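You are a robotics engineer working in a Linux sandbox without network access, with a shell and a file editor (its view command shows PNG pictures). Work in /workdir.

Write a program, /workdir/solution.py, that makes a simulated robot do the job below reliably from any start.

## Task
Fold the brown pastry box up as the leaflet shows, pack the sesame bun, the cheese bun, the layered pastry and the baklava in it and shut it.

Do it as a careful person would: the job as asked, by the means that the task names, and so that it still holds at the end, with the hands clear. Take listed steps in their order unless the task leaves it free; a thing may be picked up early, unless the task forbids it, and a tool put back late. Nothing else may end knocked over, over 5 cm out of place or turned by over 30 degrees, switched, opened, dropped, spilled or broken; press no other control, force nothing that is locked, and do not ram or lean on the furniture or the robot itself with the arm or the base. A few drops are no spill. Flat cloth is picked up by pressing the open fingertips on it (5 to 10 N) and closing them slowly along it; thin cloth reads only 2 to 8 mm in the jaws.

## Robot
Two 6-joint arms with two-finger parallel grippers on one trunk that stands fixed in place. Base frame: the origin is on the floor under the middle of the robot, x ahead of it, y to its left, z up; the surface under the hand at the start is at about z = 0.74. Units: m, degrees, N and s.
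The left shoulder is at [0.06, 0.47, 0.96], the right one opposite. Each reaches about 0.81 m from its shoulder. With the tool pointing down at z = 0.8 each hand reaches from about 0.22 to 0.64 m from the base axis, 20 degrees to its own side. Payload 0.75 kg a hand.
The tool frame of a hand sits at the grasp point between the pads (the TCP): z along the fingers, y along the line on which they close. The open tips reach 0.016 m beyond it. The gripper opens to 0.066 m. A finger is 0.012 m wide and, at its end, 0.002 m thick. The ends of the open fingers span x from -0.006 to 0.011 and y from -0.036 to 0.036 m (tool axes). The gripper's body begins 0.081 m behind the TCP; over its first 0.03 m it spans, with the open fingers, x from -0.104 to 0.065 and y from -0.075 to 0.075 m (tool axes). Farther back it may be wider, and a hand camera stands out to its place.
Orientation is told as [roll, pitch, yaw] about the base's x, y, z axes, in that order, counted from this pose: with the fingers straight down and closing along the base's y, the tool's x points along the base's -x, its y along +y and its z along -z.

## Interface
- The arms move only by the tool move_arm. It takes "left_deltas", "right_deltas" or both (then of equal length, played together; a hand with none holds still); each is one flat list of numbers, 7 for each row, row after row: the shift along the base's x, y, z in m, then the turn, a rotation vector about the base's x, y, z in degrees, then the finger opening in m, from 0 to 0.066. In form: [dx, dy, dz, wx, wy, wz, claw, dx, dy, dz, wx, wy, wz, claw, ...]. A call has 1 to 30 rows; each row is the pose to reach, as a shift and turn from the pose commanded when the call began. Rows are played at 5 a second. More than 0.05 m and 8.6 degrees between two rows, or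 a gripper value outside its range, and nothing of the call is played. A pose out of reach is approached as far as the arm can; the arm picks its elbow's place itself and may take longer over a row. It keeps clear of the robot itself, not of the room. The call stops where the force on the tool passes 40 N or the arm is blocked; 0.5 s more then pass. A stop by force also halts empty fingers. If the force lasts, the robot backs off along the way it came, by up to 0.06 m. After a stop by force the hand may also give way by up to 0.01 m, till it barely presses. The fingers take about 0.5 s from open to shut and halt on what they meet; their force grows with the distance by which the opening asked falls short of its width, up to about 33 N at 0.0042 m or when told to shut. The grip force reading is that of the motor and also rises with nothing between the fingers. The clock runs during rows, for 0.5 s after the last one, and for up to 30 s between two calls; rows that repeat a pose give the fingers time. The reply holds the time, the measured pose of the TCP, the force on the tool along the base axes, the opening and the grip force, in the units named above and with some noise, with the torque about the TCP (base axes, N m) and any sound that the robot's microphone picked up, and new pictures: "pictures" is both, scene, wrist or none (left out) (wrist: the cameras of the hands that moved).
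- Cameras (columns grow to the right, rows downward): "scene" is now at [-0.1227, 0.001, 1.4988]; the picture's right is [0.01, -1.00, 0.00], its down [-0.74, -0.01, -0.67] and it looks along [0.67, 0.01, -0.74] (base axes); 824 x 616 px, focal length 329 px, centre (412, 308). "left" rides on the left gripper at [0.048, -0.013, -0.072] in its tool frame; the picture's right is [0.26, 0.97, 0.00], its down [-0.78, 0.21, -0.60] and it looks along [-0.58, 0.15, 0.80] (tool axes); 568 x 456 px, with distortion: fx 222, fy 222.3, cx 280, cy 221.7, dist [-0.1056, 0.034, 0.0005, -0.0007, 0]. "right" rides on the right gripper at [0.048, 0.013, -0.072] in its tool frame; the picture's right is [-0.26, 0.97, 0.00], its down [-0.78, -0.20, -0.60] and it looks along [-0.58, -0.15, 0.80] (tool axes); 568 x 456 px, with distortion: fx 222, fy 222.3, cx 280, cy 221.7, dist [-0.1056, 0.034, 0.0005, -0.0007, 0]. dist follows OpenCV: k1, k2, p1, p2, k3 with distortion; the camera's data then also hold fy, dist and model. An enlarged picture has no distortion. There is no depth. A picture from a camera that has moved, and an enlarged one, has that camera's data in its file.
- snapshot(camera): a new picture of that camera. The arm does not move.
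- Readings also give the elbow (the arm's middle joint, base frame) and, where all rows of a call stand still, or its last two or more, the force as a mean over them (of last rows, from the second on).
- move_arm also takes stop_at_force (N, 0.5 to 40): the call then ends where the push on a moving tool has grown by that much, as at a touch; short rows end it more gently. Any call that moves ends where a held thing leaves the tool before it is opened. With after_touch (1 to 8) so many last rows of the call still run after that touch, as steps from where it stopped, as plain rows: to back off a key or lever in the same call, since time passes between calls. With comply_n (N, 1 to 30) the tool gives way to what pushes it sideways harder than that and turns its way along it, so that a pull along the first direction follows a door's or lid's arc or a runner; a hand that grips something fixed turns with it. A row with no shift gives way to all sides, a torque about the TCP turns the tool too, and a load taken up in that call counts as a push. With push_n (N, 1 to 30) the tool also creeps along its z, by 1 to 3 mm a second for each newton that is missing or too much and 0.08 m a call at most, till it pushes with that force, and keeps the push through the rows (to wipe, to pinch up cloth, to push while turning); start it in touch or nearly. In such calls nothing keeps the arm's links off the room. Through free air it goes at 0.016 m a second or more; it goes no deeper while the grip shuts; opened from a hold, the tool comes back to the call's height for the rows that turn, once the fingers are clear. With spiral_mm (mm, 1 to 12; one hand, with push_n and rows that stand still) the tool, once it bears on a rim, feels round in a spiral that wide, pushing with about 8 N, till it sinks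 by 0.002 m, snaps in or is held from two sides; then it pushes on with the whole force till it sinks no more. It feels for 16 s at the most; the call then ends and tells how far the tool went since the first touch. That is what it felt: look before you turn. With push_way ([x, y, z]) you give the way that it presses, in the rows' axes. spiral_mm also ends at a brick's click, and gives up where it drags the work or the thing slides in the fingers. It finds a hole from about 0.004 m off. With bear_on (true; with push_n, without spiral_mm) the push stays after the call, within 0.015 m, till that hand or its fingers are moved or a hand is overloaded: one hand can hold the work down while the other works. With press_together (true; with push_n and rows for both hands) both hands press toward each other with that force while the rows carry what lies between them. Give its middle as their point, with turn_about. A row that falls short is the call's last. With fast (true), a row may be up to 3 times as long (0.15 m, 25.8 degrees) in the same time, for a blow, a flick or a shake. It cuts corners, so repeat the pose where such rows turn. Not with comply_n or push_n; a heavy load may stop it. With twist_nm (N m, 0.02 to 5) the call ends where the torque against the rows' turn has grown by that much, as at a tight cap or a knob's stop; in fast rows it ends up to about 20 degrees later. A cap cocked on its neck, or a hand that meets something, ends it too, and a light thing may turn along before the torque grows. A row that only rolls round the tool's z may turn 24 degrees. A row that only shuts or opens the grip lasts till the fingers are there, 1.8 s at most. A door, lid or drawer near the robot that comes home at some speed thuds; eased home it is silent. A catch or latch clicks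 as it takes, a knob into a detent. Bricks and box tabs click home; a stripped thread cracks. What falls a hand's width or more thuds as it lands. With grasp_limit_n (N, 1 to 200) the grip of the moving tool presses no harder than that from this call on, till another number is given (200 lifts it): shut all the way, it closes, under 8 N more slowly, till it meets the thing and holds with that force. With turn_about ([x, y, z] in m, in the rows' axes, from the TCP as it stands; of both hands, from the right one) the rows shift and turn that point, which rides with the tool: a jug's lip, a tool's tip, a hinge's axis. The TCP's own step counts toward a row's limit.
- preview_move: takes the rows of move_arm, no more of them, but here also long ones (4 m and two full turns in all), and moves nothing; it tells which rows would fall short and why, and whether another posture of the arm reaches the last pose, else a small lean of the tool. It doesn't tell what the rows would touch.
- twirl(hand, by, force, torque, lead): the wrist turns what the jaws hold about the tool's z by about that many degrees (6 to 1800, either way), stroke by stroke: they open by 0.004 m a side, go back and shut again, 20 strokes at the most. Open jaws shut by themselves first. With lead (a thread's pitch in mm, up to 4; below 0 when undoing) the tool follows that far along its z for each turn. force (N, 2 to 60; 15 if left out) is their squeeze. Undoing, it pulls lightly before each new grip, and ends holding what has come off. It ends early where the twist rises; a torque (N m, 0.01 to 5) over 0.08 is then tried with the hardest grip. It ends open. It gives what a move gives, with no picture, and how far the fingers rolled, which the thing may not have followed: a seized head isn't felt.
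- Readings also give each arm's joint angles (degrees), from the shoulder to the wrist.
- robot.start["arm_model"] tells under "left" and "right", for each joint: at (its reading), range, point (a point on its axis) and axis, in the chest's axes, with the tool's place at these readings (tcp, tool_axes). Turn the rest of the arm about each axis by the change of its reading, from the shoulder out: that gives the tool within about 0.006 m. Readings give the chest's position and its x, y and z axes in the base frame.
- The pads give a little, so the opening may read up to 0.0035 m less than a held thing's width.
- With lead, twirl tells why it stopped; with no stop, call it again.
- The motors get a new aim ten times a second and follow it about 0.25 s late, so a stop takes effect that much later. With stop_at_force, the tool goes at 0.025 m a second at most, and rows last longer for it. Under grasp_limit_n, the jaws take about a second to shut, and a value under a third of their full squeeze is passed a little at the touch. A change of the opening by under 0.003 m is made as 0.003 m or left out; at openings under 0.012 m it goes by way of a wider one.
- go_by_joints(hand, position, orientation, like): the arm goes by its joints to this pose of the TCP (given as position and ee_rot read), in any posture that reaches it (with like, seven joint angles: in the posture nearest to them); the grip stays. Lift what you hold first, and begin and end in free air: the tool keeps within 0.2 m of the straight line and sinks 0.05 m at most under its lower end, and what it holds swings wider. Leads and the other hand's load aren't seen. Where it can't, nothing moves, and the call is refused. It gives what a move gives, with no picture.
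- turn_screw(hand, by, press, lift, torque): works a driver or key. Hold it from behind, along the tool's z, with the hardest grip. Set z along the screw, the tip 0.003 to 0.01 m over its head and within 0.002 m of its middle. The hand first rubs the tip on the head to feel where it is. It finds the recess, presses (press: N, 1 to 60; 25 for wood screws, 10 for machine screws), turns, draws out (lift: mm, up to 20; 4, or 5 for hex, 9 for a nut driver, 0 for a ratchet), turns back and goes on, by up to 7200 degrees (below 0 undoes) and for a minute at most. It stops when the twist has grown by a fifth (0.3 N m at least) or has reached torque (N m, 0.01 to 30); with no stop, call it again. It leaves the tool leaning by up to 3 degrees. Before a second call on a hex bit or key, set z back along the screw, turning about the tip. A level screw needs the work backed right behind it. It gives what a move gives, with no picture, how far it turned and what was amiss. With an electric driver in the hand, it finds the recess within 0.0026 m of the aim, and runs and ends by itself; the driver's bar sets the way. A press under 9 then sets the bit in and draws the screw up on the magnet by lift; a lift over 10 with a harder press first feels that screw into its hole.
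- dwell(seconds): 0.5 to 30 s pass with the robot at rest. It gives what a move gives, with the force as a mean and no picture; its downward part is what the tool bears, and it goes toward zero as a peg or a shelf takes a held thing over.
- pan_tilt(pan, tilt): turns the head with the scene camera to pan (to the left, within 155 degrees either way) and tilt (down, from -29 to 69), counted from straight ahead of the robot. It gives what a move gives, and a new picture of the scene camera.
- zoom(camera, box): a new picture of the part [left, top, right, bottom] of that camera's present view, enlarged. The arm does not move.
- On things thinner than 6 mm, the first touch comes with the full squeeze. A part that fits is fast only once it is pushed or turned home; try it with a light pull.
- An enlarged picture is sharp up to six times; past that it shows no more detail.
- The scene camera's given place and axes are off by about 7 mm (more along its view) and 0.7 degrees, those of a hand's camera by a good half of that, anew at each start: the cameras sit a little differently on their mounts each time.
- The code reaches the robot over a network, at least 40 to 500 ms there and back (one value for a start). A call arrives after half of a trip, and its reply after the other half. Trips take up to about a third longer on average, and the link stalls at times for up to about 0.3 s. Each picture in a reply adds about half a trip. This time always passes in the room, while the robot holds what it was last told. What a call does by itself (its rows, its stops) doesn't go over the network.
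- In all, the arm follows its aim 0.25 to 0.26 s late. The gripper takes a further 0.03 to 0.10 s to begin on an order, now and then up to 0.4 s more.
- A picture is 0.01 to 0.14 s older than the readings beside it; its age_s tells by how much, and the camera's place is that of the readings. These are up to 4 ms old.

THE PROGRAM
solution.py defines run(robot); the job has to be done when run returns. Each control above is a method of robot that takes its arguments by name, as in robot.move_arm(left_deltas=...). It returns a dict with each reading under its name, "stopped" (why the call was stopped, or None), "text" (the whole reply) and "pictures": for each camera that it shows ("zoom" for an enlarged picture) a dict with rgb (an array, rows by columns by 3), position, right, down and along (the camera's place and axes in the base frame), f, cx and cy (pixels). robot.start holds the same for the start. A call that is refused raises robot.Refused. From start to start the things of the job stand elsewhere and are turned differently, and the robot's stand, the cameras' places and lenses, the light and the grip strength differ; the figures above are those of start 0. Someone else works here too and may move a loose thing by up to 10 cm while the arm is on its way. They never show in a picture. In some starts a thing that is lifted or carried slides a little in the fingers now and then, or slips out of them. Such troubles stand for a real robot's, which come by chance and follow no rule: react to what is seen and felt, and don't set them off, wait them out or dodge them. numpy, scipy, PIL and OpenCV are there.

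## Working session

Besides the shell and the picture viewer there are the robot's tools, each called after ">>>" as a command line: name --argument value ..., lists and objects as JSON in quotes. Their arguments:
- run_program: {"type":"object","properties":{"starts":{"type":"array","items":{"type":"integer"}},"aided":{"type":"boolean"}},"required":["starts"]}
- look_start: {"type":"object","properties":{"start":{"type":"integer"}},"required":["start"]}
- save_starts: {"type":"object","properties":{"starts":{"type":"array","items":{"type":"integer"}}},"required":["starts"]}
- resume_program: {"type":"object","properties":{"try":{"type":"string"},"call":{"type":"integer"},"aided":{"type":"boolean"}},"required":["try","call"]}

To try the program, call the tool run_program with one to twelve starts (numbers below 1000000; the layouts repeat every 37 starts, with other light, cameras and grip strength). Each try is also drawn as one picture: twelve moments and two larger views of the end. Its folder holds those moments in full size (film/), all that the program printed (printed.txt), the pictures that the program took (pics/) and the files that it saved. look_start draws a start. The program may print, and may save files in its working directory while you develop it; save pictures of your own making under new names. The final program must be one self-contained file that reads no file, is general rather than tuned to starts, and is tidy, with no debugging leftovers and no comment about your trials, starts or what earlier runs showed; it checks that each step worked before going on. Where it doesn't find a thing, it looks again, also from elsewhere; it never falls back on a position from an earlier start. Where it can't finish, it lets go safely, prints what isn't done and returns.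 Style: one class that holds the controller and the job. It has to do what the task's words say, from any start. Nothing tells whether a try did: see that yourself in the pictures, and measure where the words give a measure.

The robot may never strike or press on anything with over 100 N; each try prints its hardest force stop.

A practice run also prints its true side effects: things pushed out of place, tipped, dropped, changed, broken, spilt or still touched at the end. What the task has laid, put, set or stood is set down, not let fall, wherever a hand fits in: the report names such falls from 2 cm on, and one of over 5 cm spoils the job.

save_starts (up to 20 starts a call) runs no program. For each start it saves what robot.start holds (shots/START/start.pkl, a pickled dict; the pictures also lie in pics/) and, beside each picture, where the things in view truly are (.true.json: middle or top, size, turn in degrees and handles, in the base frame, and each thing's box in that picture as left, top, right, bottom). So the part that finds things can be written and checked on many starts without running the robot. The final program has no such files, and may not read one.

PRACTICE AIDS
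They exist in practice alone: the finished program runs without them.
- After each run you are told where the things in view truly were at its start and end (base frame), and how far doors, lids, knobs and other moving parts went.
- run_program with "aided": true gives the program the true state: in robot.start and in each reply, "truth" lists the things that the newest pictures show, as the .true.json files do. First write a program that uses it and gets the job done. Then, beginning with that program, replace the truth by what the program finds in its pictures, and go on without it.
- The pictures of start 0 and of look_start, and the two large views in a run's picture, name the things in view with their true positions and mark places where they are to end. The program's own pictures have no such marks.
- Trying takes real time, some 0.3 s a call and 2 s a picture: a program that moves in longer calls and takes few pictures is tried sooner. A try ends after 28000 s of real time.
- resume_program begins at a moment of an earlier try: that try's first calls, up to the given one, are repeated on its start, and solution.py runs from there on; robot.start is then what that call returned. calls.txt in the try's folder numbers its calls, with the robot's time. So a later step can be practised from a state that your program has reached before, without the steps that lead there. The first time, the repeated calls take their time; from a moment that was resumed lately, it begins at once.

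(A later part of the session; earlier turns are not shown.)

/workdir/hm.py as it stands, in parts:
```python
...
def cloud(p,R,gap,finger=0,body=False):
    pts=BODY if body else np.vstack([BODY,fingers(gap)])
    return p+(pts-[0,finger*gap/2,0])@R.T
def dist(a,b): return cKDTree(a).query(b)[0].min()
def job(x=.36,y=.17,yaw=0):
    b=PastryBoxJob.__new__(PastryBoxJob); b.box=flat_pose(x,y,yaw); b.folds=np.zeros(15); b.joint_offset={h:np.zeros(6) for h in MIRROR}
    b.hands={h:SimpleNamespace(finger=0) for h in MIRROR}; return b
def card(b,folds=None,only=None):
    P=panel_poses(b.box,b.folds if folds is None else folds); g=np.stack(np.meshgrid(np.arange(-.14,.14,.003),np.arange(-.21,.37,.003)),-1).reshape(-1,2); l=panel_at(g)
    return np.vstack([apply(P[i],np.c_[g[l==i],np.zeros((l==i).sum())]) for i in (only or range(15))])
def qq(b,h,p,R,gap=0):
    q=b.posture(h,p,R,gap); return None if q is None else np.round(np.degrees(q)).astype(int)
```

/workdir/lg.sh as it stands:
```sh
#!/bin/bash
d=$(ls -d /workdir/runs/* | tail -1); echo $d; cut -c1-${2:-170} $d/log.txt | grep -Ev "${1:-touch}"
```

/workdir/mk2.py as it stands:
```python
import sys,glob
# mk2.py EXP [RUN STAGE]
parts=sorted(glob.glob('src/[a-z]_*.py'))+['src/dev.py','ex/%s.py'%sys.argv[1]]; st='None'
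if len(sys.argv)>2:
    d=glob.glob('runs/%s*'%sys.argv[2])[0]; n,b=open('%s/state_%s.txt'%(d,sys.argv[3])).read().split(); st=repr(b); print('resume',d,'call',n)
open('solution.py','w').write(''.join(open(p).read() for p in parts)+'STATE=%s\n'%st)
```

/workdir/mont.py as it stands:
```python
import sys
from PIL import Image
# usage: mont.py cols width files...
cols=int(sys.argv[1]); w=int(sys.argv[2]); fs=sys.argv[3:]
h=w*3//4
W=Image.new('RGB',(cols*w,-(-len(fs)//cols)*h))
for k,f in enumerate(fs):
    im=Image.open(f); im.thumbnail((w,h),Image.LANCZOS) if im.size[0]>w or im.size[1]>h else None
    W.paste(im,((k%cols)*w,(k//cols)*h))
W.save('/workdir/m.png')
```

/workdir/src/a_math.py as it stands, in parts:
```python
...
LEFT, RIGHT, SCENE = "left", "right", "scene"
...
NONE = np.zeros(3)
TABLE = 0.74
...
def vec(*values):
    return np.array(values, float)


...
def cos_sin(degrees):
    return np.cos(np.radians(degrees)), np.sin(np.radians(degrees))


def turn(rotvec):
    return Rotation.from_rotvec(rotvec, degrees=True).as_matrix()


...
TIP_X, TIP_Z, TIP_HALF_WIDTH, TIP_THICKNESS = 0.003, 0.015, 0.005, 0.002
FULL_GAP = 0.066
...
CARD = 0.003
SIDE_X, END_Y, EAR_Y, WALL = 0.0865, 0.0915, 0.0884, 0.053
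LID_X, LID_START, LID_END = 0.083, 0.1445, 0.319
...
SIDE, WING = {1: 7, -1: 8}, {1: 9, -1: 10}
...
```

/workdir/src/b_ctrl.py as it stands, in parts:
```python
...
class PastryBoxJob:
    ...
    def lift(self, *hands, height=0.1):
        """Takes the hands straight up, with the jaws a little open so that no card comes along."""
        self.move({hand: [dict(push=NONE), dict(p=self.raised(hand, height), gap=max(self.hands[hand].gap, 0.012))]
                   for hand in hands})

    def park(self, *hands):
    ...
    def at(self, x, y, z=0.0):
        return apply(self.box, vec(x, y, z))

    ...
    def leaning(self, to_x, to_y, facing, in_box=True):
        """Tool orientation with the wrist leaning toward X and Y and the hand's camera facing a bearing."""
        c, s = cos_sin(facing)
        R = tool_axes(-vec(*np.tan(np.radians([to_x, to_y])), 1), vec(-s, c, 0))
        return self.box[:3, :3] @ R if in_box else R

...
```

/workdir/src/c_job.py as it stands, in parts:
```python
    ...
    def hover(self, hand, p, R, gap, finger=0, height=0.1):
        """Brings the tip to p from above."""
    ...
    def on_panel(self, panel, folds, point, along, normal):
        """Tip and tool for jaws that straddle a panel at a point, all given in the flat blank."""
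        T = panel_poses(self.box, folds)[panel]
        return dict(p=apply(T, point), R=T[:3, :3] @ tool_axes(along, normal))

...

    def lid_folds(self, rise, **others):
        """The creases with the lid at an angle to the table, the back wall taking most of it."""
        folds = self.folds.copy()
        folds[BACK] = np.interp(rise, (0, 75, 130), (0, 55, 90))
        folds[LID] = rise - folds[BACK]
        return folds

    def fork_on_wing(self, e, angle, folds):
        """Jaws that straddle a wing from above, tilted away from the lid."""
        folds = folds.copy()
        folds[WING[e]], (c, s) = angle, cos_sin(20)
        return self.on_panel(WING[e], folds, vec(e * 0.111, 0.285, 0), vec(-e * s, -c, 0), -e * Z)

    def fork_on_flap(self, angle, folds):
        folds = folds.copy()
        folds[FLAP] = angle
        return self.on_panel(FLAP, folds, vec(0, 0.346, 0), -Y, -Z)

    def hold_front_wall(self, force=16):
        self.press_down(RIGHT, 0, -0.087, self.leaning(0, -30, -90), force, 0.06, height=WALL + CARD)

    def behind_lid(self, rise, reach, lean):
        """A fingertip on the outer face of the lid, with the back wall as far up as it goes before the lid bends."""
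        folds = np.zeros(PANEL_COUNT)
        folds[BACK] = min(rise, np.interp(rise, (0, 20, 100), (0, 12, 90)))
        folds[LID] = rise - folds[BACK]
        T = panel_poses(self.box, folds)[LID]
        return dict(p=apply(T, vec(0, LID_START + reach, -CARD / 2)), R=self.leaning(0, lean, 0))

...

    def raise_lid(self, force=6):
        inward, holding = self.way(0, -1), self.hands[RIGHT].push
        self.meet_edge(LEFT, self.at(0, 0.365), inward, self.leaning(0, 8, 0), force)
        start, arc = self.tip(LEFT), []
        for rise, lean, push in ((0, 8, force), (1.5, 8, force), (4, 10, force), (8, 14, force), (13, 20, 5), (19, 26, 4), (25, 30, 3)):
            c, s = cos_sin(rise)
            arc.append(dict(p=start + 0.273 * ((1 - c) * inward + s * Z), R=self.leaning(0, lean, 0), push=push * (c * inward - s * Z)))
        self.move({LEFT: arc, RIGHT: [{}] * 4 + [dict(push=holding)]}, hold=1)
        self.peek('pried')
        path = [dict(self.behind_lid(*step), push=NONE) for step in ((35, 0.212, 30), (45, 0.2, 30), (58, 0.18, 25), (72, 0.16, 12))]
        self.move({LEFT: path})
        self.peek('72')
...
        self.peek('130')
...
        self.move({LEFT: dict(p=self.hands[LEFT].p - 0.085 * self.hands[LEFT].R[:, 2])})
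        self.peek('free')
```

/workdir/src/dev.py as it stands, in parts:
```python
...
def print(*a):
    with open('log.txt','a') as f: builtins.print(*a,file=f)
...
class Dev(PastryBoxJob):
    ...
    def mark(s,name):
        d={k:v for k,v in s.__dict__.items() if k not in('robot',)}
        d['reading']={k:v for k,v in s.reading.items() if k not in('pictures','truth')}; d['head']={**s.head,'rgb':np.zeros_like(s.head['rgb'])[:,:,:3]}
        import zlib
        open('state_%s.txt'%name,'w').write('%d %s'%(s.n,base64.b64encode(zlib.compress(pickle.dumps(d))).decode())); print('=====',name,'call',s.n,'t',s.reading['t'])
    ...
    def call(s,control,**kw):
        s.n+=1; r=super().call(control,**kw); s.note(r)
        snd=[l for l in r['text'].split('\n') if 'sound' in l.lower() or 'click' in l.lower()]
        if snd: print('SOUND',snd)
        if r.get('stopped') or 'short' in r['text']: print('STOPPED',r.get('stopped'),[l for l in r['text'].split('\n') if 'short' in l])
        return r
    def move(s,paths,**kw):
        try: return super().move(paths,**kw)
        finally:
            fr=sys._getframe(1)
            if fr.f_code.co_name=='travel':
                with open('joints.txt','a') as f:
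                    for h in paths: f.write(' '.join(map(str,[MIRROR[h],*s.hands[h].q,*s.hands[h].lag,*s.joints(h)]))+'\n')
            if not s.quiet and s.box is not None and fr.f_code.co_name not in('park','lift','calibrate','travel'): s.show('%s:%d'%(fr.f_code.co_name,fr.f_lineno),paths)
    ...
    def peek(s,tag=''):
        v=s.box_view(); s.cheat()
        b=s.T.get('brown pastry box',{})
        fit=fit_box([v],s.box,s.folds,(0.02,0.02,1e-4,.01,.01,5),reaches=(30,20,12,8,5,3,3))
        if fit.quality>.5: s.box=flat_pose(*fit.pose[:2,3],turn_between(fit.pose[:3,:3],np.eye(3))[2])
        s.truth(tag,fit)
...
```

View /workdir/m.png

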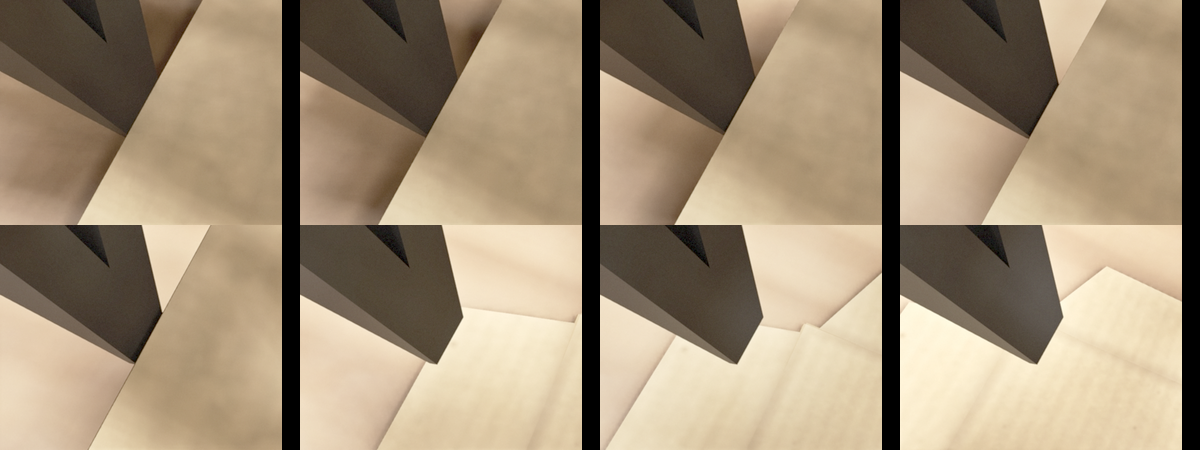

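```bash
cd /workdir && python3 - <<'EOF'
s=open('src/c_job.py').read()
i=s.index("    def raise_lid(self")
j=s.index("    def ",i+10) if "    def " in s[i+10:] else len(s)
s=s[:i]+'''    def on_front_wall(self, height, tilt=0):
        """Jaws across the rolled wall, with the tray tipped about its back edge."""
        R = turn(-tilt * X)
        p = vec(0, END_Y, min(tilt / 5000, 0.003)) + R @ vec(0, -0.088 - END_Y, height)
        return dict(p=self.at(*p), R=self.box[:3, :3] @ R @ self.leaning(0, 0, 0, False))

    def crease_back_wall(self):
        """Tips the empty tray against the flat lid, so that the lid stands off the table afterwards."""
        self.hover(LEFT, **self.on_front_wall(0.03), gap=0.03)
        self.move({LEFT: dict(gap=0.0)}, hold=4, grasp_limit_n=20)
        self.move({LEFT: [self.on_front_wall(0.03, tilt) for tilt in range(5, 66, 5)]}, hold=8)
        self.peek('tilted')
        self.move({LEFT: [self.on_front_wall(0.03, tilt) for tilt in (*range(60, 5, -5), 7, 4, 2, 0)]})
        self.move({LEFT: dict(gap=0.03)}, hold=1)
        self.lift(LEFT)

    def raise_lid(self):
        start = self.behind_lid(12, 0.26, 30)
        self.hover(LEFT, start["p"], start["R"], FULL_GAP, 1, height=0.15)
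        self.move({LEFT: [self.behind_lid(*step) for step in ((14, 0.215, 30), (28, 0.205, 30), (45, 0.195, 30), (58, 0.18, 25), (72, 0.16, 12))]})
        self.peek('72')
        self.move({LEFT: [self.behind_lid(*step) for step in ((86, 0.16, 0), (100, 0.16, 0), (115, 0.165, 0), (128, 0.165, 0))]}, hold=12)
        self.peek('128')
        self.move({LEFT: [self.behind_lid(*step) for step in ((115, 0.165, 0), (100, 0.16, 0), (86, 0.16, 0), (72, 0.16, 12), (62, 0.165, 18))]})
        self.move({LEFT: dict(p=self.hands[LEFT].p - 0.085 * self.hands[LEFT].R[:, 2])})
        self.peek('free')
'''+s[j:]
open('src/c_job.py','w').write(s)
EOF
cat > ex/d4.py <<'EOF'
def experiment(b):
    b.quiet=False
    b.crease_back_wall(); b.park(LEFT); b.peek('creased')
    b.hold_front_wall(); b.peek('held'); b.mark('lid')
    b.raise_lid()
    b.mark('wings')
EOF
python3 mk2.py d4 053 back
```

```text
resume runs/053_start7 call 228
```

>>> resume_program --try "runs/053_start7" --call 228 --aided true

```text
start 7: the program ran to its end; ended at 537 s after 23 calls; force stops 0; side effects: pastry box roll is still touched; picture: runs/059_start7/film.png
truly, at the start (base frame, m): brown pastry box middle [0.502, 0.209, 0.741], turned 5.0 degrees; sesame bun middle [0.556, -0.139, 0.759], turned 137.0 degrees; brown pastry box inside top [0.502, 0.211, 0.743], turned 5.0 degrees; cheese bun middle [0.425, -0.159, 0.759], turned 137.0 degrees; layered pastry middle [0.496, -0.083, 0.757], turned 137.0 degrees; baklava middle [0.484, -0.215, 0.756], turned 137.0 degrees; brown pastry box left front ear middle [0.401, 0.082, 0.741], turned to -0.0 degrees (shut 90.0, open 0.0); brown pastry box left side middle [0.39, 0.199, 0.741], turned to 0.0 degrees (shut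 90.0, open 0.0); brown pastry box front wall middle [0.514, 0.092, 0.741], turned to -0.0 degrees (shut 90.0, open 0.0); brown pastry box wall top middle [0.517, 0.062, 0.741], turned to -0.0 degrees (shut 90.0, open 0.0); brown pastry box inner wall middle [0.519, 0.033, 0.741], turned to -0.0 degrees (shut 90.0, open 0.0); brown pastry box left back ear middle [0.379, 0.316, 0.741], turned to 0.0 degrees (shut 90.0, open 0.0); pastry pan middle [0.49, -0.149, 0.744], turned 137.0 degrees; brown pastry box back wall middle [0.491, 0.327, 0.741], turned to -0.0 degrees (shut 90.0, open 0.0); brown pastry box right front ear middle [0.626, 0.103, 0.741], turned to -0.0 degrees (shut 90.0, open 0.0); brown pastry box right side middle [0.615, 0.22, 0.741], turned to 0.0 degrees (shut 90.0, open 0.0)
truly, at the end (base frame, m): brown pastry box middle [0.362, 0.143, 0.741], turned 0.0 degrees; brown pastry box inside top [0.362, 0.145, 0.743], turned 0.0 degrees; cheese bun middle [0.425, -0.159, 0.759], turned 137.0 degrees; layered pastry middle [0.496, -0.083, 0.757], turned 137.0 degrees; baklava middle [0.484, -0.215, 0.756], turned 137.0 degrees; brown pastry box wall top middle [0.362, 0.055, 0.795], turned to 80.5 degrees (shut 90.0, open 0.0); brown pastry box front wall middle [0.362, 0.052, 0.768], turned to 89.7 degrees (shut 90.0, open 0.0); brown pastry box inner wall middle [0.362, 0.059, 0.769], turned to 98.7 degrees (shut 90.0, open 0.0); brown pastry box left front ear middle [0.305, 0.055, 0.768], turned to 89.6 degrees (shut 90.0, open 0.0); brown pastry box lid flap middle [0.362, 0.399, 0.926], turned to 0.8 degrees (shut 90.0, open 0.0); brown pastry box left side middle [0.275, 0.144, 0.768], turned to 90.4 degrees (shut 90.0, open 0.0); brown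 pastry box right side middle [0.448, 0.143, 0.768], turned to 90.0 degrees (shut 90.0, open 0.0); brown pastry box left back ear middle [0.305, 0.232, 0.768], turned to 89.0 degrees (shut 90.0, open 0.0); brown pastry box lid middle [0.362, 0.331, 0.841], turned to 14.6 degrees (shut 90.0, open 0.0); brown pastry box right back ear middle [0.419, 0.232, 0.768], turned to 88.0 degrees (shut 90.0, open 0.0); brown pastry box back wall middle [0.362, 0.256, 0.758], turned to 36.9 degrees (shut 90.0, open 0.0)
truly, parts that move: brown pastry box left front ear turns from 90 (shut) to 0 (open) degrees: -0 at the start, -0 to 90 on the way, 89.6 at the end; brown pastry box left side turns from 90 (shut) to 0 (open) degrees: 0 at the start, 0 to 90.4 on the way, 90.4 at the end; brown pastry box front wall turns from 90 (shut) to 0 (open) degrees: -0 at the start, -0 to 90.4 on the way, 89.7 at the end; brown pastry box wall top turns from 90 (shut) to 0 (open) degrees: -0 at the start, -0 to 80.6 on the way, 80.5 at the end; brown pastry box inner wall turns from 90 (shut) to 0 (open) degrees: -0 at the start, -0 to 99.8 on the way, 98.7 at the end; brown pastry box left back ear turns from 90 (shut) to 0 (open) degrees: 0 at the start, 0 to 89 on the way, 89 at the end; brown pastry box back wall turns from 90 (shut) to 0 (open) degrees: -0 at the start, -0.2 to 54.9 on the way, 36.9 at the end; brown pastry box right front ear turns from 90 (shut) to 0 (open) degrees: -0 at the start, -0 to -0 on the way, -0 at the end
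```

```bash
cd /workdir && ./lg.sh '^shot' 190 | sed 's/est-true.* q / q /'
```

```text
/workdir/runs/059_start7
[230] hover:747 l B [ -1.  -87.7  27.9] err [-1.   0.3 -2.1] F [ 0.8 -0.6  2.1] g 30.1 q [56 44 76 -5 61 58]
[231] crease_back_wall:974 l B [ -5.  -86.6  26.3] err [-5.   1.4 -3.7] F [-3.4  4.3  0.8] g 8.5 q [56 45 75 -4 62 57]
[232] crease_back_wall:975 l B [  4.   43.1 181.3] err [4.  0.2 3. ] F [0.3 0.  2.2] g 8.7 q [ 18  13 127  82  62 -44]
  > tilted [233] true [0.367, 0.204, 0.831] 0.0 tilt 63  q 0.13 fw=90.4 top=80.6 in=99.8 bw=55 lid=8 S+=90 S-=90 E+f=90? E+b=88 E-f=90 E-b=88
[234] crease_back_wall:977 l B [  0.4 -87.4  30.9] err [0.4 0.6 0.9] F [-2.9  4.   0.2] g 8.5 q [55 44 75 -4 61 56]
[235] crease_back_wall:978 l B [  0.9 -87.9  31.3] err [0.9 0.1 1.3] F [-2.3  4.4  0.4] g 29.7 q [55 45 75 -4 62 56]
  > creased [238] true [0.362, 0.143, 0.741] 0.0 tilt 0  q 0.75 fw=89.5 top=80.4 in=99.8? bw=17 lid=-2 S+=90 S-=90 E+f=90? E+b=87 E-f=90? E-b=88
[240] hover:747 r B [ -0.5 -87.4  69.2] err [-0.5 -0.4 -3.3] F [1.5 1.2 1.8] g 60.5 q [ 56  43  77  25  37 126]
[241] press_down:755 r B [  0.6 -87.   60.2] err [0.6 0.  1.7] F [ 1.   0.1 20.5] g 60.5 q [ 56  44  77  25  35 126]
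  > held [242] true [0.362, 0.143, 0.741] 0.0 tilt 0  q 0.80 fw=90.1 top=80.4 in=98.7 bw=17 lid=-2? S+=90 S-=90 E+f=90? E+b=87 E-f=90 E-b=88
===== lid call 242 t 517.8
[244] hover:747 l B [ -2.5 400.   57.6] err [-2.5  1.2 -3.1] F [ 1.3 -0.5  2.4] g 65.5 q [-24  18 121  27  60 -44]
[245] raise_lid:984 l B [ -3.4 165.4 202.2] err [-3.4 -1.2  1.9] F [-3.8  2.1 -1.7] g 65.8 q [ 28   0 110   8  66  24]
  > 72 [246] true [0.362, 0.143, 0.742] 0.0 tilt 0  q 0.52 fw=89.9 top=80.4 in=98.7 bw=17? lid=10 S+=90 S-=90 E+f=90? E+b=87? E-f=90 E-b=88?
[247] raise_lid:986 l B [ -0.6  -8.1 187.9] err [-0.6  0.8  2.5] F [-2.6  3.8  0.2] g 65.8 q [52 26 75 -5 80 53]
  > 128 [248] true [0.362, 0.143, 0.743] 0.0 tilt 1  q 0.30 fw=90.4 top=80.4 in=98.7 bw=17? lid=36 S+=90 S-=90 E+f=90? E+b=87? E-f=90 E-b=88?
[249] raise_lid:988 l B [ -0.5 201.7 193.1] err [-0.5 -0.5  4.3] F [ 4.5 -1.1  0.1] g 65.5 q [ 18  -3 115  15  64  10]
[250] raise_lid:989 l B [ -2.8 228.4 274.6] err [-2.8 -0.1  5. ] F [ 0.1  0.4 -2.3] g 65.5 q [ 14  -8 105  13  80  11]
  > free [251] true [0.362, 0.143, 0.741] 0.0 tilt 0  q 0.54 fw=89.7 top=80.5 in=98.7 bw=17? lid=15 S+=90 S-=90 E+f=90? E+b=88 E-f=90 E-b=89
===== wings call 251 t 536.1
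```

```bash
cd /workdir && python3 - <<'EOF'
s=open('src/c_job.py').read()
i=s.index("    def raise_lid(self")
j=s.index("    def ",i+10) if "    def " in s[i+10:] else len(s)
s=s[:i]+'''    def raise_lid(self):
        start = self.behind_lid(12, 0.245, 30)
        self.hover(LEFT, start["p"], start["R"], FULL_GAP, 1, height=0.15)
        rising = [self.behind_lid(*step) for step in ((14, 0.215, 30), (28, 0.205, 30), (45, 0.195, 30), (58, 0.18, 25), (72, 0.165, 12),
                                                     (86, 0.16, 0), (100, 0.16, 0), (115, 0.165, 0), (126, 0.165, 0))]
        self.move({LEFT: rising})
        self.move({RIGHT: [dict(push=NONE), dict(p=self.at(0, -0.1, 0.075)), dict(p=self.at(0, -0.2, 0.12))]})
        self.peek('126')
        closing = [self.behind_lid(rise, 0.165, 0) for rise in (135, 145, 155)]
        self.move({LEFT: closing}, hold=12)
        self.peek('155')
        self.move({LEFT: closing[::-1] + rising[:3:-1]})
        self.move({LEFT: dict(p=self.hands[LEFT].p - 0.085 * self.hands[LEFT].R[:, 2])})
        self.peek('free')
'''+s[j:]
open('src/c_job.py','w').write(s)
EOF
cat > ex/d4.py <<'EOF'
def experiment(b):
    b.quiet=False
    b.raise_lid(); b.park(LEFT); b.call('snapshot',camera=LEFT); b.peek()
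    b.hold_front_wall(); b.peek()
    b.mark('wings')
EOF
python3 mk2.py d4 059 lid
```

```text
resume runs/059_start7 call 242
```

>>> resume_program --try "runs/059_start7" --call 242 --aided true

```text
start 7: the program ran to its end; ended at 547 s after 17 calls; force stops 0; side effects: pastry box roll is still touched; picture: runs/060_start7/film.png
truly, at the start (base frame, m): brown pastry box middle [0.502, 0.209, 0.741], turned 5.0 degrees; sesame bun middle [0.556, -0.139, 0.759], turned 137.0 degrees; brown pastry box inside top [0.502, 0.211, 0.743], turned 5.0 degrees; cheese bun middle [0.425, -0.159, 0.759], turned 137.0 degrees; layered pastry middle [0.496, -0.083, 0.757], turned 137.0 degrees; baklava middle [0.484, -0.215, 0.756], turned 137.0 degrees; brown pastry box left front ear middle [0.401, 0.082, 0.741], turned to -0.0 degrees (shut 90.0, open 0.0); brown pastry box left side middle [0.39, 0.199, 0.741], turned to 0.0 degrees (shut 90.0, open 0.0); brown pastry box front wall middle [0.514, 0.092, 0.741], turned to -0.0 degrees (shut 90.0, open 0.0); brown pastry box wall top middle [0.517, 0.062, 0.741], turned to -0.0 degrees (shut 90.0, open 0.0); brown pastry box inner wall middle [0.519, 0.033, 0.741], turned to -0.0 degrees (shut 90.0, open 0.0); brown pastry box left back ear middle [0.379, 0.316, 0.741], turned to 0.0 degrees (shut 90.0, open 0.0); pastry pan middle [0.49, -0.149, 0.744], turned 137.0 degrees; brown pastry box back wall middle [0.491, 0.327, 0.741], turned to -0.0 degrees (shut 90.0, open 0.0); brown pastry box right front ear middle [0.626, 0.103, 0.741], turned to -0.0 degrees (shut 90.0, open 0.0); brown pastry box right side middle [0.615, 0.22, 0.741], turned to 0.0 degrees (shut 90.0, open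 0.0)
truly, at the end (base frame, m): brown pastry box middle [0.363, 0.122, 0.741], turned 1.0 degrees; sesame bun middle [0.556, -0.139, 0.759], turned 137.0 degrees; brown pastry box inside top [0.363, 0.124, 0.743], turned 1.0 degrees; cheese bun middle [0.425, -0.159, 0.759], turned 137.0 degrees; layered pastry middle [0.496, -0.083, 0.757], turned 137.0 degrees; baklava middle [0.484, -0.215, 0.756], turned 137.0 degrees; brown pastry box wall top middle [0.365, 0.034, 0.795], turned to 80.5 degrees (shut 90.0, open 0.0); brown pastry box front wall middle [0.365, 0.031, 0.768], turned to 90.5 degrees (shut 90.0, open 0.0); brown pastry box inner wall middle [0.365, 0.038, 0.769], turned to 98.6 degrees (shut 90.0, open 0.0); brown pastry box left front ear middle [0.308, 0.033, 0.768], turned to 90.1 degrees (shut 90.0, open 0.0); brown pastry box left side middle [0.277, 0.12, 0.768], turned to 90.4 degrees (shut 90.0, open 0.0); brown pastry box right side middle [0.45, 0.124, 0.768], turned to 90.0 degrees (shut 90.0, open 0.0); brown pastry box lid flap middle [0.359, 0.306, 0.965], turned to 0.8 degrees (shut 90.0, open 0.0); brown pastry box left back ear middle [0.304, 0.209, 0.768], turned to 89.0 degrees (shut 90.0, open 0.0); brown pastry box right back ear middle [0.418, 0.213, 0.768], turned to 88.0 degrees (shut 90.0, open 0.0); brown pastry box back wall middle [0.361, 0.233, 0.76], turned to 43.6 degrees (shut 90.0, open 0.0)
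truly, parts that move: brown pastry box left front ear turns from 90 (shut) to 0 (open) degrees: -0 at the start, -0 to 90.1 on the way, 90.1 at the end; brown pastry box left side turns from 90 (shut) to 0 (open) degrees: 0 at the start, 0 to 90.4 on the way, 90.4 at the end; brown pastry box front wall turns from 90 (shut) to 0 (open) degrees: -0 at the start, -0 to 90.5 on the way, 90.5 at the end; brown pastry box wall top turns from 90 (shut) to 0 (open) degrees: -0 at the start, -0 to 80.6 on the way, 80.5 at the end; brown pastry box inner wall turns from 90 (shut) to 0 (open) degrees: -0 at the start, -0 to 98.7 on the way, 98.6 at the end; brown pastry box left back ear turns from 90 (shut) to 0 (open) degrees: 0 at the start, 0 to 89 on the way, 89 at the end; brown pastry box back wall turns from 90 (shut) to 0 (open) degrees: -0 at the start, -0.2 to 54.9 on the way, 43.6 at the end; brown pastry box right front ear turns from 90 (shut) to 0 (open) degrees: -0 at the start, -0 to -0 on the way, -0 at the end
```

```bash
cd /workdir && ./lg.sh '^shot' 190 | sed 's/est-true.* q / q /'; d=$(ls -d runs/* | tail -1); python3 mont.py 3 500 $d/pics/*zoom.png
```

```text
/workdir/runs/060_start7
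[244] hover:747 l B [ -2.2 385.5  54.4] err [-2.2  1.4 -3.2] F [ 1.1 -0.2  2.3] g 65.5 q [-22  18 123  28  58 -43]
[245] raise_lid:986 l B [ -0.9  -1.8 192.2] err [-0.9  2.5  3.3] F [-2.9  5.2 -1. ] g 65.8 q [52 25 76 -5 80 53]
[246] raise_lid:987 r B [   1.  -200.5  120.3] err [ 1.  -0.5  0.3] F [ 3.8  4.  -0.8] g 60.5 q [ 47  24 101  30  36 113]
  > 126 [247] true [0.361, 0.133, 0.742] 0.0 tilt 0  q 0.38 fw=89.6 top=80.5 in=98.7 bw=17? lid=31 S+=90 S-=90 E+f=90? E+b=87? E-f=90 E-b=88?
[248] raise_lid:990 l B [ -1.4 -58.1 128.7] err [-1.4 -0.7  3.1] F [-2.1  3.9  0.5] g 65.5 q [56 37 69 -5 75 57]
  > 155 [249] true [0.361, 0.129, 0.742] 1.0 tilt 0  q 0.29 fw=89.6 top=80.5 in=98.7 bw=17? lid=61 S+=90 S-=90 E+f=90? E+b=87? E-f=90 E-b=88?
[250] raise_lid:992 l B [ -1.  167.6 210.2] err [-1.  -0.6  5.2] F [ 3.3 -3.1  0.7] g 65.5 q [ 28  -1 109   6  68  25]
[251] raise_lid:993 l B [ -3.4 185.6 292.9] err [-3.4 -0.3  4.7] F [ 1.   0.3 -2.3] g 65.5 q [25 -5 98  6 83 24]
  > free [252] true [0.363, 0.121, 0.741] 1.0 tilt 0  q 0.65 fw=89.6 top=80.5 in=98.7 bw=44 lid=30 S+=90? S-=90 E+f=90? E+b=87? E-f=90 E-b=88?
  >  [255] true [0.363, 0.121, 0.741] 1.0 tilt 0  q 0.70 fw=89.6 top=80.5 in=98.7 bw=44? lid=30 S+=90 S-=90 E+f=90? E+b=87? E-f=90 E-b=88?
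[257] hover:747 r B [ -1.6 -87.9  68.1] err [-1.6 -0.9 -4.4] F [-0.4  0.2  1.3] g 60.5 q [ 54  41  82  27  36 120]
[258] press_down:755 r B [ -1.3 -87.2  59.3] err [-1.3 -0.2  0.8] F [-2.2 -2.2 23.7] g 60.3 q [ 54  42  82  28  35 118]
  >  [259] true [0.363, 0.122, 0.741] 1.0 tilt 0  q 0.70 fw=90.5 top=80.5 in=98.6 bw=44 lid=30? S+=90 S-=90 E+f=90? E+b=88 E-f=90 E-b=89
===== wings call 259 t 546.9
```

View /workdir/m.png

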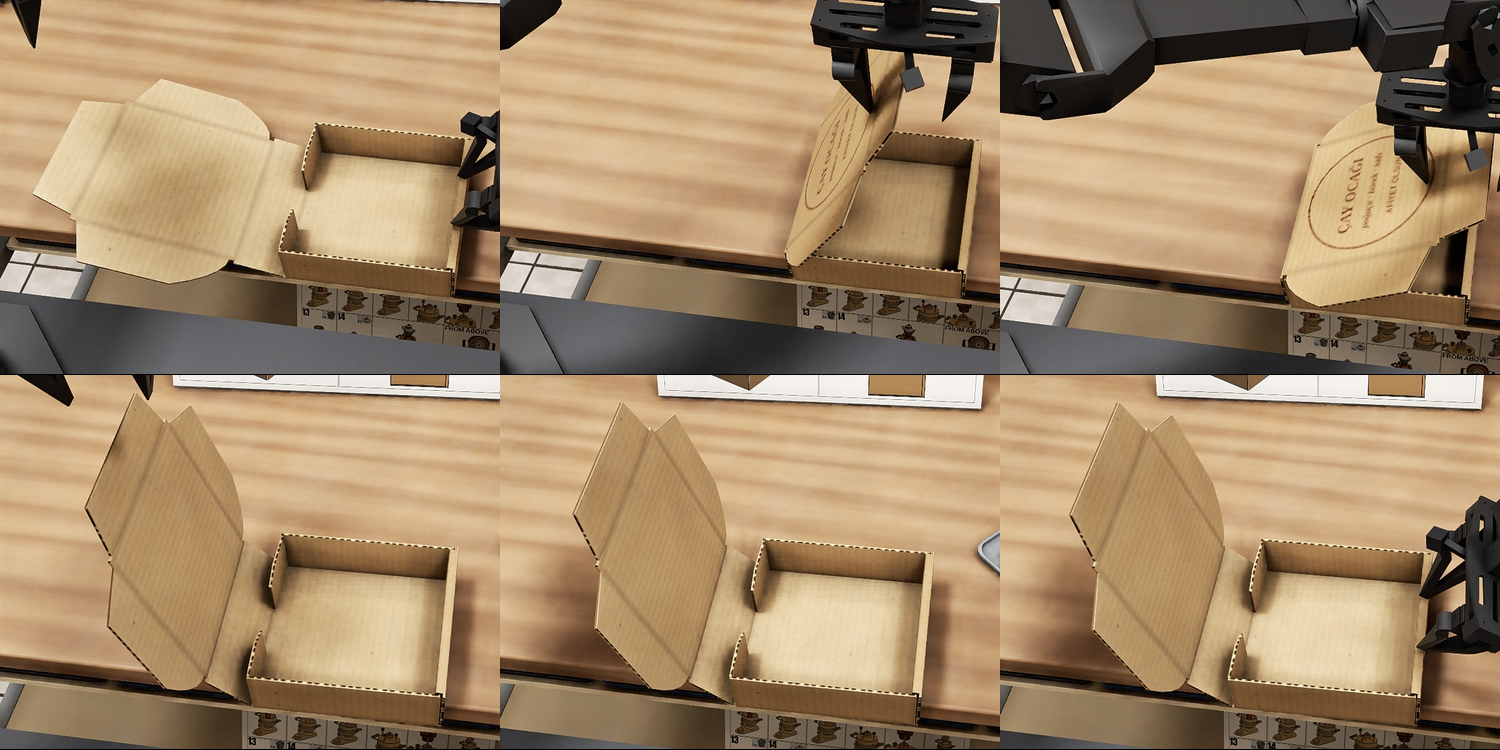

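```bash
cd /workdir && python3 - <<'EOF'
s=open('src/c_job.py').read()
i=s.index("    def lid_folds(self")
j=s.index("    def fork_on_flap")
s=s[:i]+'''    def fork_on_wing(self, e, angle, depth=0.0):
        """Jaws that straddle a wing from above, tilted away from the lid."""
        folds = self.folds.copy()
        folds[WING[e]], (c, s) = angle, cos_sin(20)
        along = vec(-e * s, -c, 0)
        return self.on_panel(WING[e], folds, vec(e * 0.111, 0.285, 0) + along * depth, along, -e * Z)

    def pinch_on_wing(self, e, angle, depth=0.0):
        """One finger behind the lid and the other one's edge on the wing's outer face."""
        (c, s), along = cos_sin(angle), vec(-e * cos_sin(20)[1], -cos_sin(20)[0], 0)
        x, z = LID_X + 0.034 * c + s * CARD / 2 + TIP_HALF_WIDTH, 0.034 * s - c * CARD / 2
        back = -CARD / 2 - np.interp(angle, (90, 130), (0.004, 0))
        pose = self.on_panel(LID, self.folds, vec(e * x, 0.278, (z + back) / 2) + along * depth, along, -e * Z)
        return dict(pose, gap=z - back)

    def fold_wing(self, e):
        self.hover(LEFT, **self.fork_on_wing(e, 0, -0.075), gap=0.04, height=0.28)
        self.move({LEFT: [self.fork_on_wing(e, 0), dict(gap=0.0)]}, step=0.02, hold=4, grasp_limit_n=20)
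        self.peek('grip')
        self.move({LEFT: [self.fork_on_wing(e, angle) for angle in np.linspace(0, 135, 18)[1:]]}, twist=8.2, hold=3)
        self.peek('135')
        back = [self.fork_on_wing(e, angle) for angle in np.linspace(135, 75, 9)[1:]]
        self.move({LEFT: back + [dict(gap=0.016), {}, self.fork_on_wing(e, 75, -0.05)]}, twist=8.2)
        self.peek('forked')
        self.move({LEFT: [dict(self.pinch_on_wing(e, 50, -0.055)), self.pinch_on_wing(e, 50)]}, twist=8.2)
        self.peek('beside')
        for angles in ((65, 80, 95, 110), (125, 140), (155, 165), (172,), (180,)):
            self.move({LEFT: [self.pinch_on_wing(e, angle) for angle in angles]}, step=0.01, hold=2)
            self.peek(str(angles))
        self.move({LEFT: {}}, hold=8)
        self.move({LEFT: [self.pinch_on_wing(e, angle) for angle in (160, 140, 120, 100, 80)] + [self.pinch_on_wing(e, 80, -0.075)]}, step=0.015)
        self.peek('done')

'''+s[j:]
open('src/c_job.py','w').write(s)
EOF
cat > t12.py <<'EOF'
from hm import *
b=job(.363,.122); b.folds[[1,2,3,7,8]]=90; b.folds[11:]=88; b.folds[[BACK,LID]]=44,30
H=cloud(b.at(0,-.087,.058),b.leaning(0,-30,-90),.06)
for e in (1,-1):
    for f,ws in ((b.fork_on_wing,(0,45,90,135)),(b.pinch_on_wing,(50,110,180))):
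      for w in ws:
       for d in (0,-.075):
        g=f(e,w,d); c=cloud(g['p'],g['R'],g.get('gap',.003))
        print(e,w,d,qq(b,LEFT,g['p'],g['R']),'lid %.3f holder %.3f x %.2f %.2f z %.3f'%(dist(card(b,only=[LID,FLAP]),c),dist(H,c),c[:,0].min(),c[:,0].max(),g['p'][2]-TABLE))
EOF
python3 t12.py
cat > ex/d6.py <<'EOF'
def experiment(b):
    b.quiet=False
    b.fold_wing(1); b.fold_wing(-1); b.park(LEFT); b.peek()
    b.mark('flap')
EOF
python3 mk2.py d6 060 wings
```

```text
1 0 0 [14 33 71 20 93  9] lid 0.024 holder 0.252 x 0.44 0.63 z 0.173
1 0 -0.075 [ 11  36  52  20 108  12] lid 0.062 holder 0.292 x 0.47 0.65 z 0.241
1 45 0 [ 23  31  71   7  91 -25] lid 0.024 holder 0.203 x 0.41 0.59 z 0.179
1 45 -0.075 [ 22  34  52   7 107 -24] lid 0.059 holder 0.253 x 0.43 0.61 z 0.252
1 90 0 [ 30  20  87  -4  75 -59] lid 0.023 holder 0.153 x 0.37 0.52 z 0.181
1 90 -0.075 [ 31  18  75  -3  89 -59] lid 0.050 holder 0.205 x 0.37 0.52 z 0.256
1 135 0 [ 32   7 108  -8  53 -97] lid 0.001 holder 0.169 x 0.30 0.48 z 0.179
1 135 -0.075 [ 33   0 102  -7  66 -98] lid 0.030 holder 0.216 x 0.28 0.46 z 0.252
1 50 0 [15 34 70 20 92 10] lid 0.024 holder 0.231 x 0.44 0.63 z 0.169
1 50 -0.075 [ 13  37  52  20 107  13] lid 0.060 holder 0.271 x 0.47 0.65 z 0.237
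1 110 0 [17 28 80 20 87 10] lid 0.004 holder 0.215 x 0.41 0.59 z 0.171
1 110 -0.075 [ 14  29  65  20 102  13] lid 0.028 holder 0.253 x 0.44 0.62 z 0.238
1 180 0 [16 23 89 20 84  8] lid 0.002 holder 0.232 x 0.39 0.57 z 0.167
1 180 -0.075 [13 23 75 19 98 10] lid 0.005 holder 0.272 x 0.41 0.60 z 0.234
-1 0 0 [  47  -29  148   -7   36 -125] lid 0.025 holder 0.252 x 0.10 0.28 z 0.173
-1 0 -0.075 [  49  -42  142   -6   56 -125] lid 0.062 holder 0.292 x 0.07 0.26 z 0.241
-1 45 0 [ 53 -15 133 -13  53 -73] lid 0.025 holder 0.203 x 0.14 0.31 z 0.179
-1 45 -0.075 [ 56 -23 125 -11  70 -73] lid 0.058 holder 0.253 x 0.12 0.29 z 0.252
-1 90 0 [ 46  -3 118  -3  68 -43] lid 0.023 holder 0.153 x 0.21 0.36 z 0.181
-1 90 -0.075 [ 46  -7 108  -3  82 -43] lid 0.050 holder 0.205 x 0.21 0.36 z 0.256
-1 135 0 [ 34   4 111   9  76 -17] lid 0.001 holder 0.169 x 0.25 0.42 z 0.179
-1 135 -0.075 [ 32   2  99   9  90 -16] lid 0.030 holder 0.216 x 0.27 0.44 z 0.252
-1 50 0 [  50  -26  147   -9   35 -121] lid 0.025 holder 0.231 x 0.10 0.28 z 0.169
-1 50 -0.075 [  52  -40  141   -8   54 -122] lid 0.059 holder 0.271 x 0.07 0.26 z 0.237
-1 110 0 [  43  -21  143   -5   33 -130] lid 0.004 holder 0.215 x 0.13 0.32 z 0.171
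-1 110 -0.075 [  44  -34  138   -4   51 -131] lid 0.028 holder 0.253 x 0.11 0.29 z 0.238
-1 180 0 [  36  -18  141    1   31 -142] lid 0.002 holder 0.232 x 0.16 0.34 z 0.167
-1 180 -0.075 [  36  -32  137    1   49 -141] lid 0.005 holder 0.272 x 0.13 0.31 z 0.234
resume runs/060_start7 call 259
```

>>> resume_program --try "runs/060_start7" --call 259 --aided true

```text
start 7: the program ran to its end; ended at 586 s after 22 calls; force stops 0; side effects: pastry box left dust is still touched; pastry box lid is still touched; picture: runs/061_start7/film.png
truly, at the start (base frame, m): brown pastry box middle [0.502, 0.209, 0.741], turned 5.0 degrees; sesame bun middle [0.556, -0.139, 0.759], turned 137.0 degrees; brown pastry box inside top [0.502, 0.211, 0.743], turned 5.0 degrees; cheese bun middle [0.425, -0.159, 0.759], turned 137.0 degrees; layered pastry middle [0.496, -0.083, 0.757], turned 137.0 degrees; baklava middle [0.484, -0.215, 0.756], turned 137.0 degrees; brown pastry box left front ear middle [0.401, 0.082, 0.741], turned to -0.0 degrees (shut 90.0, open 0.0); brown pastry box left side middle [0.39, 0.199, 0.741], turned to 0.0 degrees (shut 90.0, open 0.0); brown pastry box front wall middle [0.514, 0.092, 0.741], turned to -0.0 degrees (shut 90.0, open 0.0); brown pastry box wall top middle [0.517, 0.062, 0.741], turned to -0.0 degrees (shut 90.0, open 0.0); brown pastry box inner wall middle [0.519, 0.033, 0.741], turned to -0.0 degrees (shut 90.0, open 0.0); brown pastry box left back ear middle [0.379, 0.316, 0.741], turned to 0.0 degrees (shut 90.0, open 0.0); pastry pan middle [0.49, -0.149, 0.744], turned 137.0 degrees; brown pastry box back wall middle [0.491, 0.327, 0.741], turned to -0.0 degrees (shut 90.0, open 0.0);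 brown pastry box right front ear middle [0.626, 0.103, 0.741], turned to -0.0 degrees (shut 90.0, open 0.0); brown pastry box right side middle [0.615, 0.22, 0.741], turned to 0.0 degrees (shut 90.0, open 0.0)
truly, at the end (base frame, m): brown pastry box middle [0.314, 0.12, 0.745], turned 18.0 degrees; brown pastry box inside top [0.314, 0.122, 0.747], turned 18.0 degrees; cheese bun middle [0.425, -0.159, 0.759], turned 137.0 degrees; layered pastry middle [0.496, -0.083, 0.757], turned 137.0 degrees; baklava middle [0.484, -0.215, 0.756], turned 137.0 degrees; brown pastry box front wall middle [0.342, 0.032, 0.77], turned to 89.6 degrees (shut 90.0, open 0.0); brown pastry box inner wall middle [0.339, 0.039, 0.771], turned to 98.6 degrees (shut 90.0, open 0.0); brown pastry box wall top middle [0.34, 0.034, 0.797], turned to 80.5 degrees (shut 90.0, open 0.0); brown pastry box right lid wing middle [0.385, 0.176, 0.865], turned to 70.9 degrees (shut 90.0, open 0.0); brown pastry box lid middle [0.295, 0.166, 0.87], turned to 45.7 degrees (shut 90.0, open 0.0); brown pastry box lid flap middle [0.311, 0.104, 0.958], turned to -1.3 degrees (shut 90.0, open 0.0); brown pastry box right side middle [0.396, 0.146, 0.776], turned to 90.0 degrees (shut 90.0, open 0.0); brown pastry box left side middle [0.231, 0.093, 0.769], turned to 90.4 degrees (shut 90.0, open 0.0); brown pastry box back wall middle [0.284, 0.211, 0.774], turned to 79.1 degrees (shut 90.0, open 0.0); brown pastry box left lid wing middle [0.197, 0.133, 0.869], turned to -0.7 degrees (shut 90.0, open 0.0); pastry pan middle [0.49, -0.149, 0.744], turned 137.0 degrees
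truly, parts that move: brown pastry box left front ear turns from 90 (shut) to 0 (open) degrees: -0 at the start, -0 to 90.1 on the way, 89.6 at the end; brown pastry box left side turns from 90 (shut) to 0 (open) degrees: 0 at the start, 0 to 90.4 on the way, 90.4 at the end; brown pastry box front wall turns from 90 (shut) to 0 (open) degrees: -0 at the start, -0 to 90.5 on the way, 89.6 at the end; brown pastry box wall top turns from 90 (shut) to 0 (open) degrees: -0 at the start, -0 to 80.5 on the way, 80.5 at the end; brown pastry box inner wall turns from 90 (shut) to 0 (open) degrees: -0 at the start, -0 to 98.7 on the way, 98.6 at the end; brown pastry box left back ear turns from 90 (shut) to 0 (open) degrees: 0 at the start, 0 to 90.1 on the way, 89 at the end; brown pastry box back wall turns from 90 (shut) to 0 (open) degrees: -0 at the start, -0 to 90.5 on the way, 79.1 at the end; brown pastry box right front ear turns from 90 (shut) to 0 (open) degrees: -0 at the start, -0 to -0 on the way, -0 at the end
```

```bash
cd /workdir && cat > lg2.sh <<'EOF'
./lg.sh "^shot${1:+|$1}" 260 | sed -E 's/est-true.* q / q /; s/ (fw|top|in|S\+|S-|E.[fb])=[-0-9.?/]*//g; s/ +/ /g' | cut -c1-${2:-150}
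EOF
chmod +x lg2.sh; ./lg2.sh
```

```text
/workdir/runs/061_start7
[262] hover:747 l B [135.4 189.5 241.1] err [-1.3 0.4 0.5] F [ 8.1 -1.9 0.5] g 41.6 q [ 13 35 55 15 107 16]
[263] fold_wing:935 l B [110.9 169.5 173.4] err [-0.1 0.2 0.5] F [ 6.4 -2.6 0.4] g 2.1 q [15 32 72 16 92 13]
 > grip [264] true [0.363, 0.122, 0.742] 1.0 tilt 0 q 0.76 bw=44? lid=30
[265] fold_wing:937 l B [ 65.4 150.6 178.5] err [ 2.2 -0.7 0.2] F [ 4.4 -3.2 -0.8] g 2.1 q [ 33 7 108 -11 53 -93]
 > 135 [266] true [0.364, 0.123, 0.741] 1.0 tilt 0 q 0.71 bw=44? lid=29 flap=-2 W+=132
[267] fold_wing:940 l B [ 94.1 145.2 230.6] err [-0.6 -0.5 0.7] F [ 0. 0. -2.] g 16.1 q [ 28 22 74 -3 90 -45]
 > forked [268] true [0.364, 0.123, 0.741] 1.0 tilt 0 q 0.54 bw=44? lid=30 flap=-2 W+=71
[269] fold_wing:942 l B [112.3 157.3 170.1] err [ 1.3 -0.4 1.2] F [ 6.1 -0.9 -0.9] g 30.4 q [16 33 72 16 92 14]
 > beside [270] true [0.364, 0.123, 0.741] 1.0 tilt 0 q 0.54 bw=44? lid=30 flap=-2 W+=71
[271] fold_wing:945 l B [ 81.2 155.3 169.8] err [ 3.4 2.1 -0.5] F [ 7.2 -1.3 0. ] g 35.7 q [18 27 82 16 87 14]
 > (65, 80, 95, 110) [272] true [0.36, 0.124, 0.742] 3.0 tilt 0 q 0.67 bw=53 lid=33 flap=-1 W+=72
[273] fold_wing:945 l B [ 65.6 123.8 176.8] err [ 2.7 2.2 -0.9] F [ 6.3 -2.2 -0.7] g 23.7 q [27 28 78 8 92 29]
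 > (125, 140) [274] true [0.35, 0.128, 0.743] 9.0 tilt 1 q 0.64 bw=61 lid=40 flap=-1 W+=71
[275] fold_wing:945 l B [ 58.9 91.6 177.3] err [ 3.3 2.7 -0.9] F [ 5.2 -4.1 -0.2] g 11.5 q [34 31 73 1 99 47]
 > (155, 165) [276] true [0.333, 0.134, 0.744] 18.0 tilt 1 q 0.61 bw=69 lid=44 flap=-1 W+=71
[277] fold_wing:945 l B [ 62.5 59.9 172.9] err [ 7.9 2.5 -0.5] F [0.5 4.7 0.9] g 8.0 q [ 39 37 65 -1 108 62]
 > (172,) [278] true [0.316, 0.128, 0.742] 24.0 tilt 1 q 0.73 bw=76 lid=45 flap=-1 W+=71
[279] fold_wing:945 l B [ 68.4 36.9 168.2] err [14.4 2.7 1.3] F [6.3 0.2 3.4] g 3.7 q [ 41 43 58 1 115 74]
 > (180,) [280] true [0.314, 0.12, 0.745] 18.0 tilt 3 q 0.64 bw=79 lid=46 flap=-1 W+=71
[281] fold_wing:947 l B [ 71.2 50.8 168.2] err [14. 3.6 1.3] F [6.8 0.3 3.5] g 3.7 q [ 41 43 58 1 116 74]
[281] fold_wing:948 l B [ 71.2 50.8 168.2] err [14. 3.6 1.3] F [6.8 0.3 3.5] g 3.7 q [ 41 43 58 1 116 74]
Traceback (most recent call last):
 File "solution.py", line 1084, in run
 try: experiment(b)
 ~~~~~~~~~~^^^
 File "solution.py", line 1092, in experiment
 b.fold_wing(1); b.fold_wing(-1); b.park(LEFT); b.peek()
 ~~~~~~~~~~~^^^
 File "solution.py", line 948, in fold_wing
 self.move({LEFT: [self.pinch_on_wing(e, angle) for angle in (160, 140, 120, 100, 80)] + [self.pinch_on_wing(e, 80, -0.075)]}, step=0.015)
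 ~~~~~~~~~^^^^^^^^^^^^^^^^^^^^^^^^^^^^^^^^^^^^^^^^^^^^^^^^^^^^^^^^^^^^^^^^^^^^^^^^^^^^^^^^^^^^^^^^^^^^^^^^^^^^^^^^^^^^^^^^^^^^^^^^^^^^^^^^
 File "solution.py", line 1045, in move
 try: return super().move(paths,**kw)
 ~~~~~~~~~~~~^^^^^^^^^^^^
 File "solution.py", line 493, in move
 planned = {hand: self.commands(hand, path) for hand, path in rows.items()}
 ~~~~~~~~~~~~~^^^^^^^^^^^^
 File "solution.py", line 481, in commands
 raise Setback(f"the {hand} hand cannot go to {np.round(row['p'], 3)}")
<run_path>.Setback: the left hand cannot go to [0.4 0.2 0.9]
```

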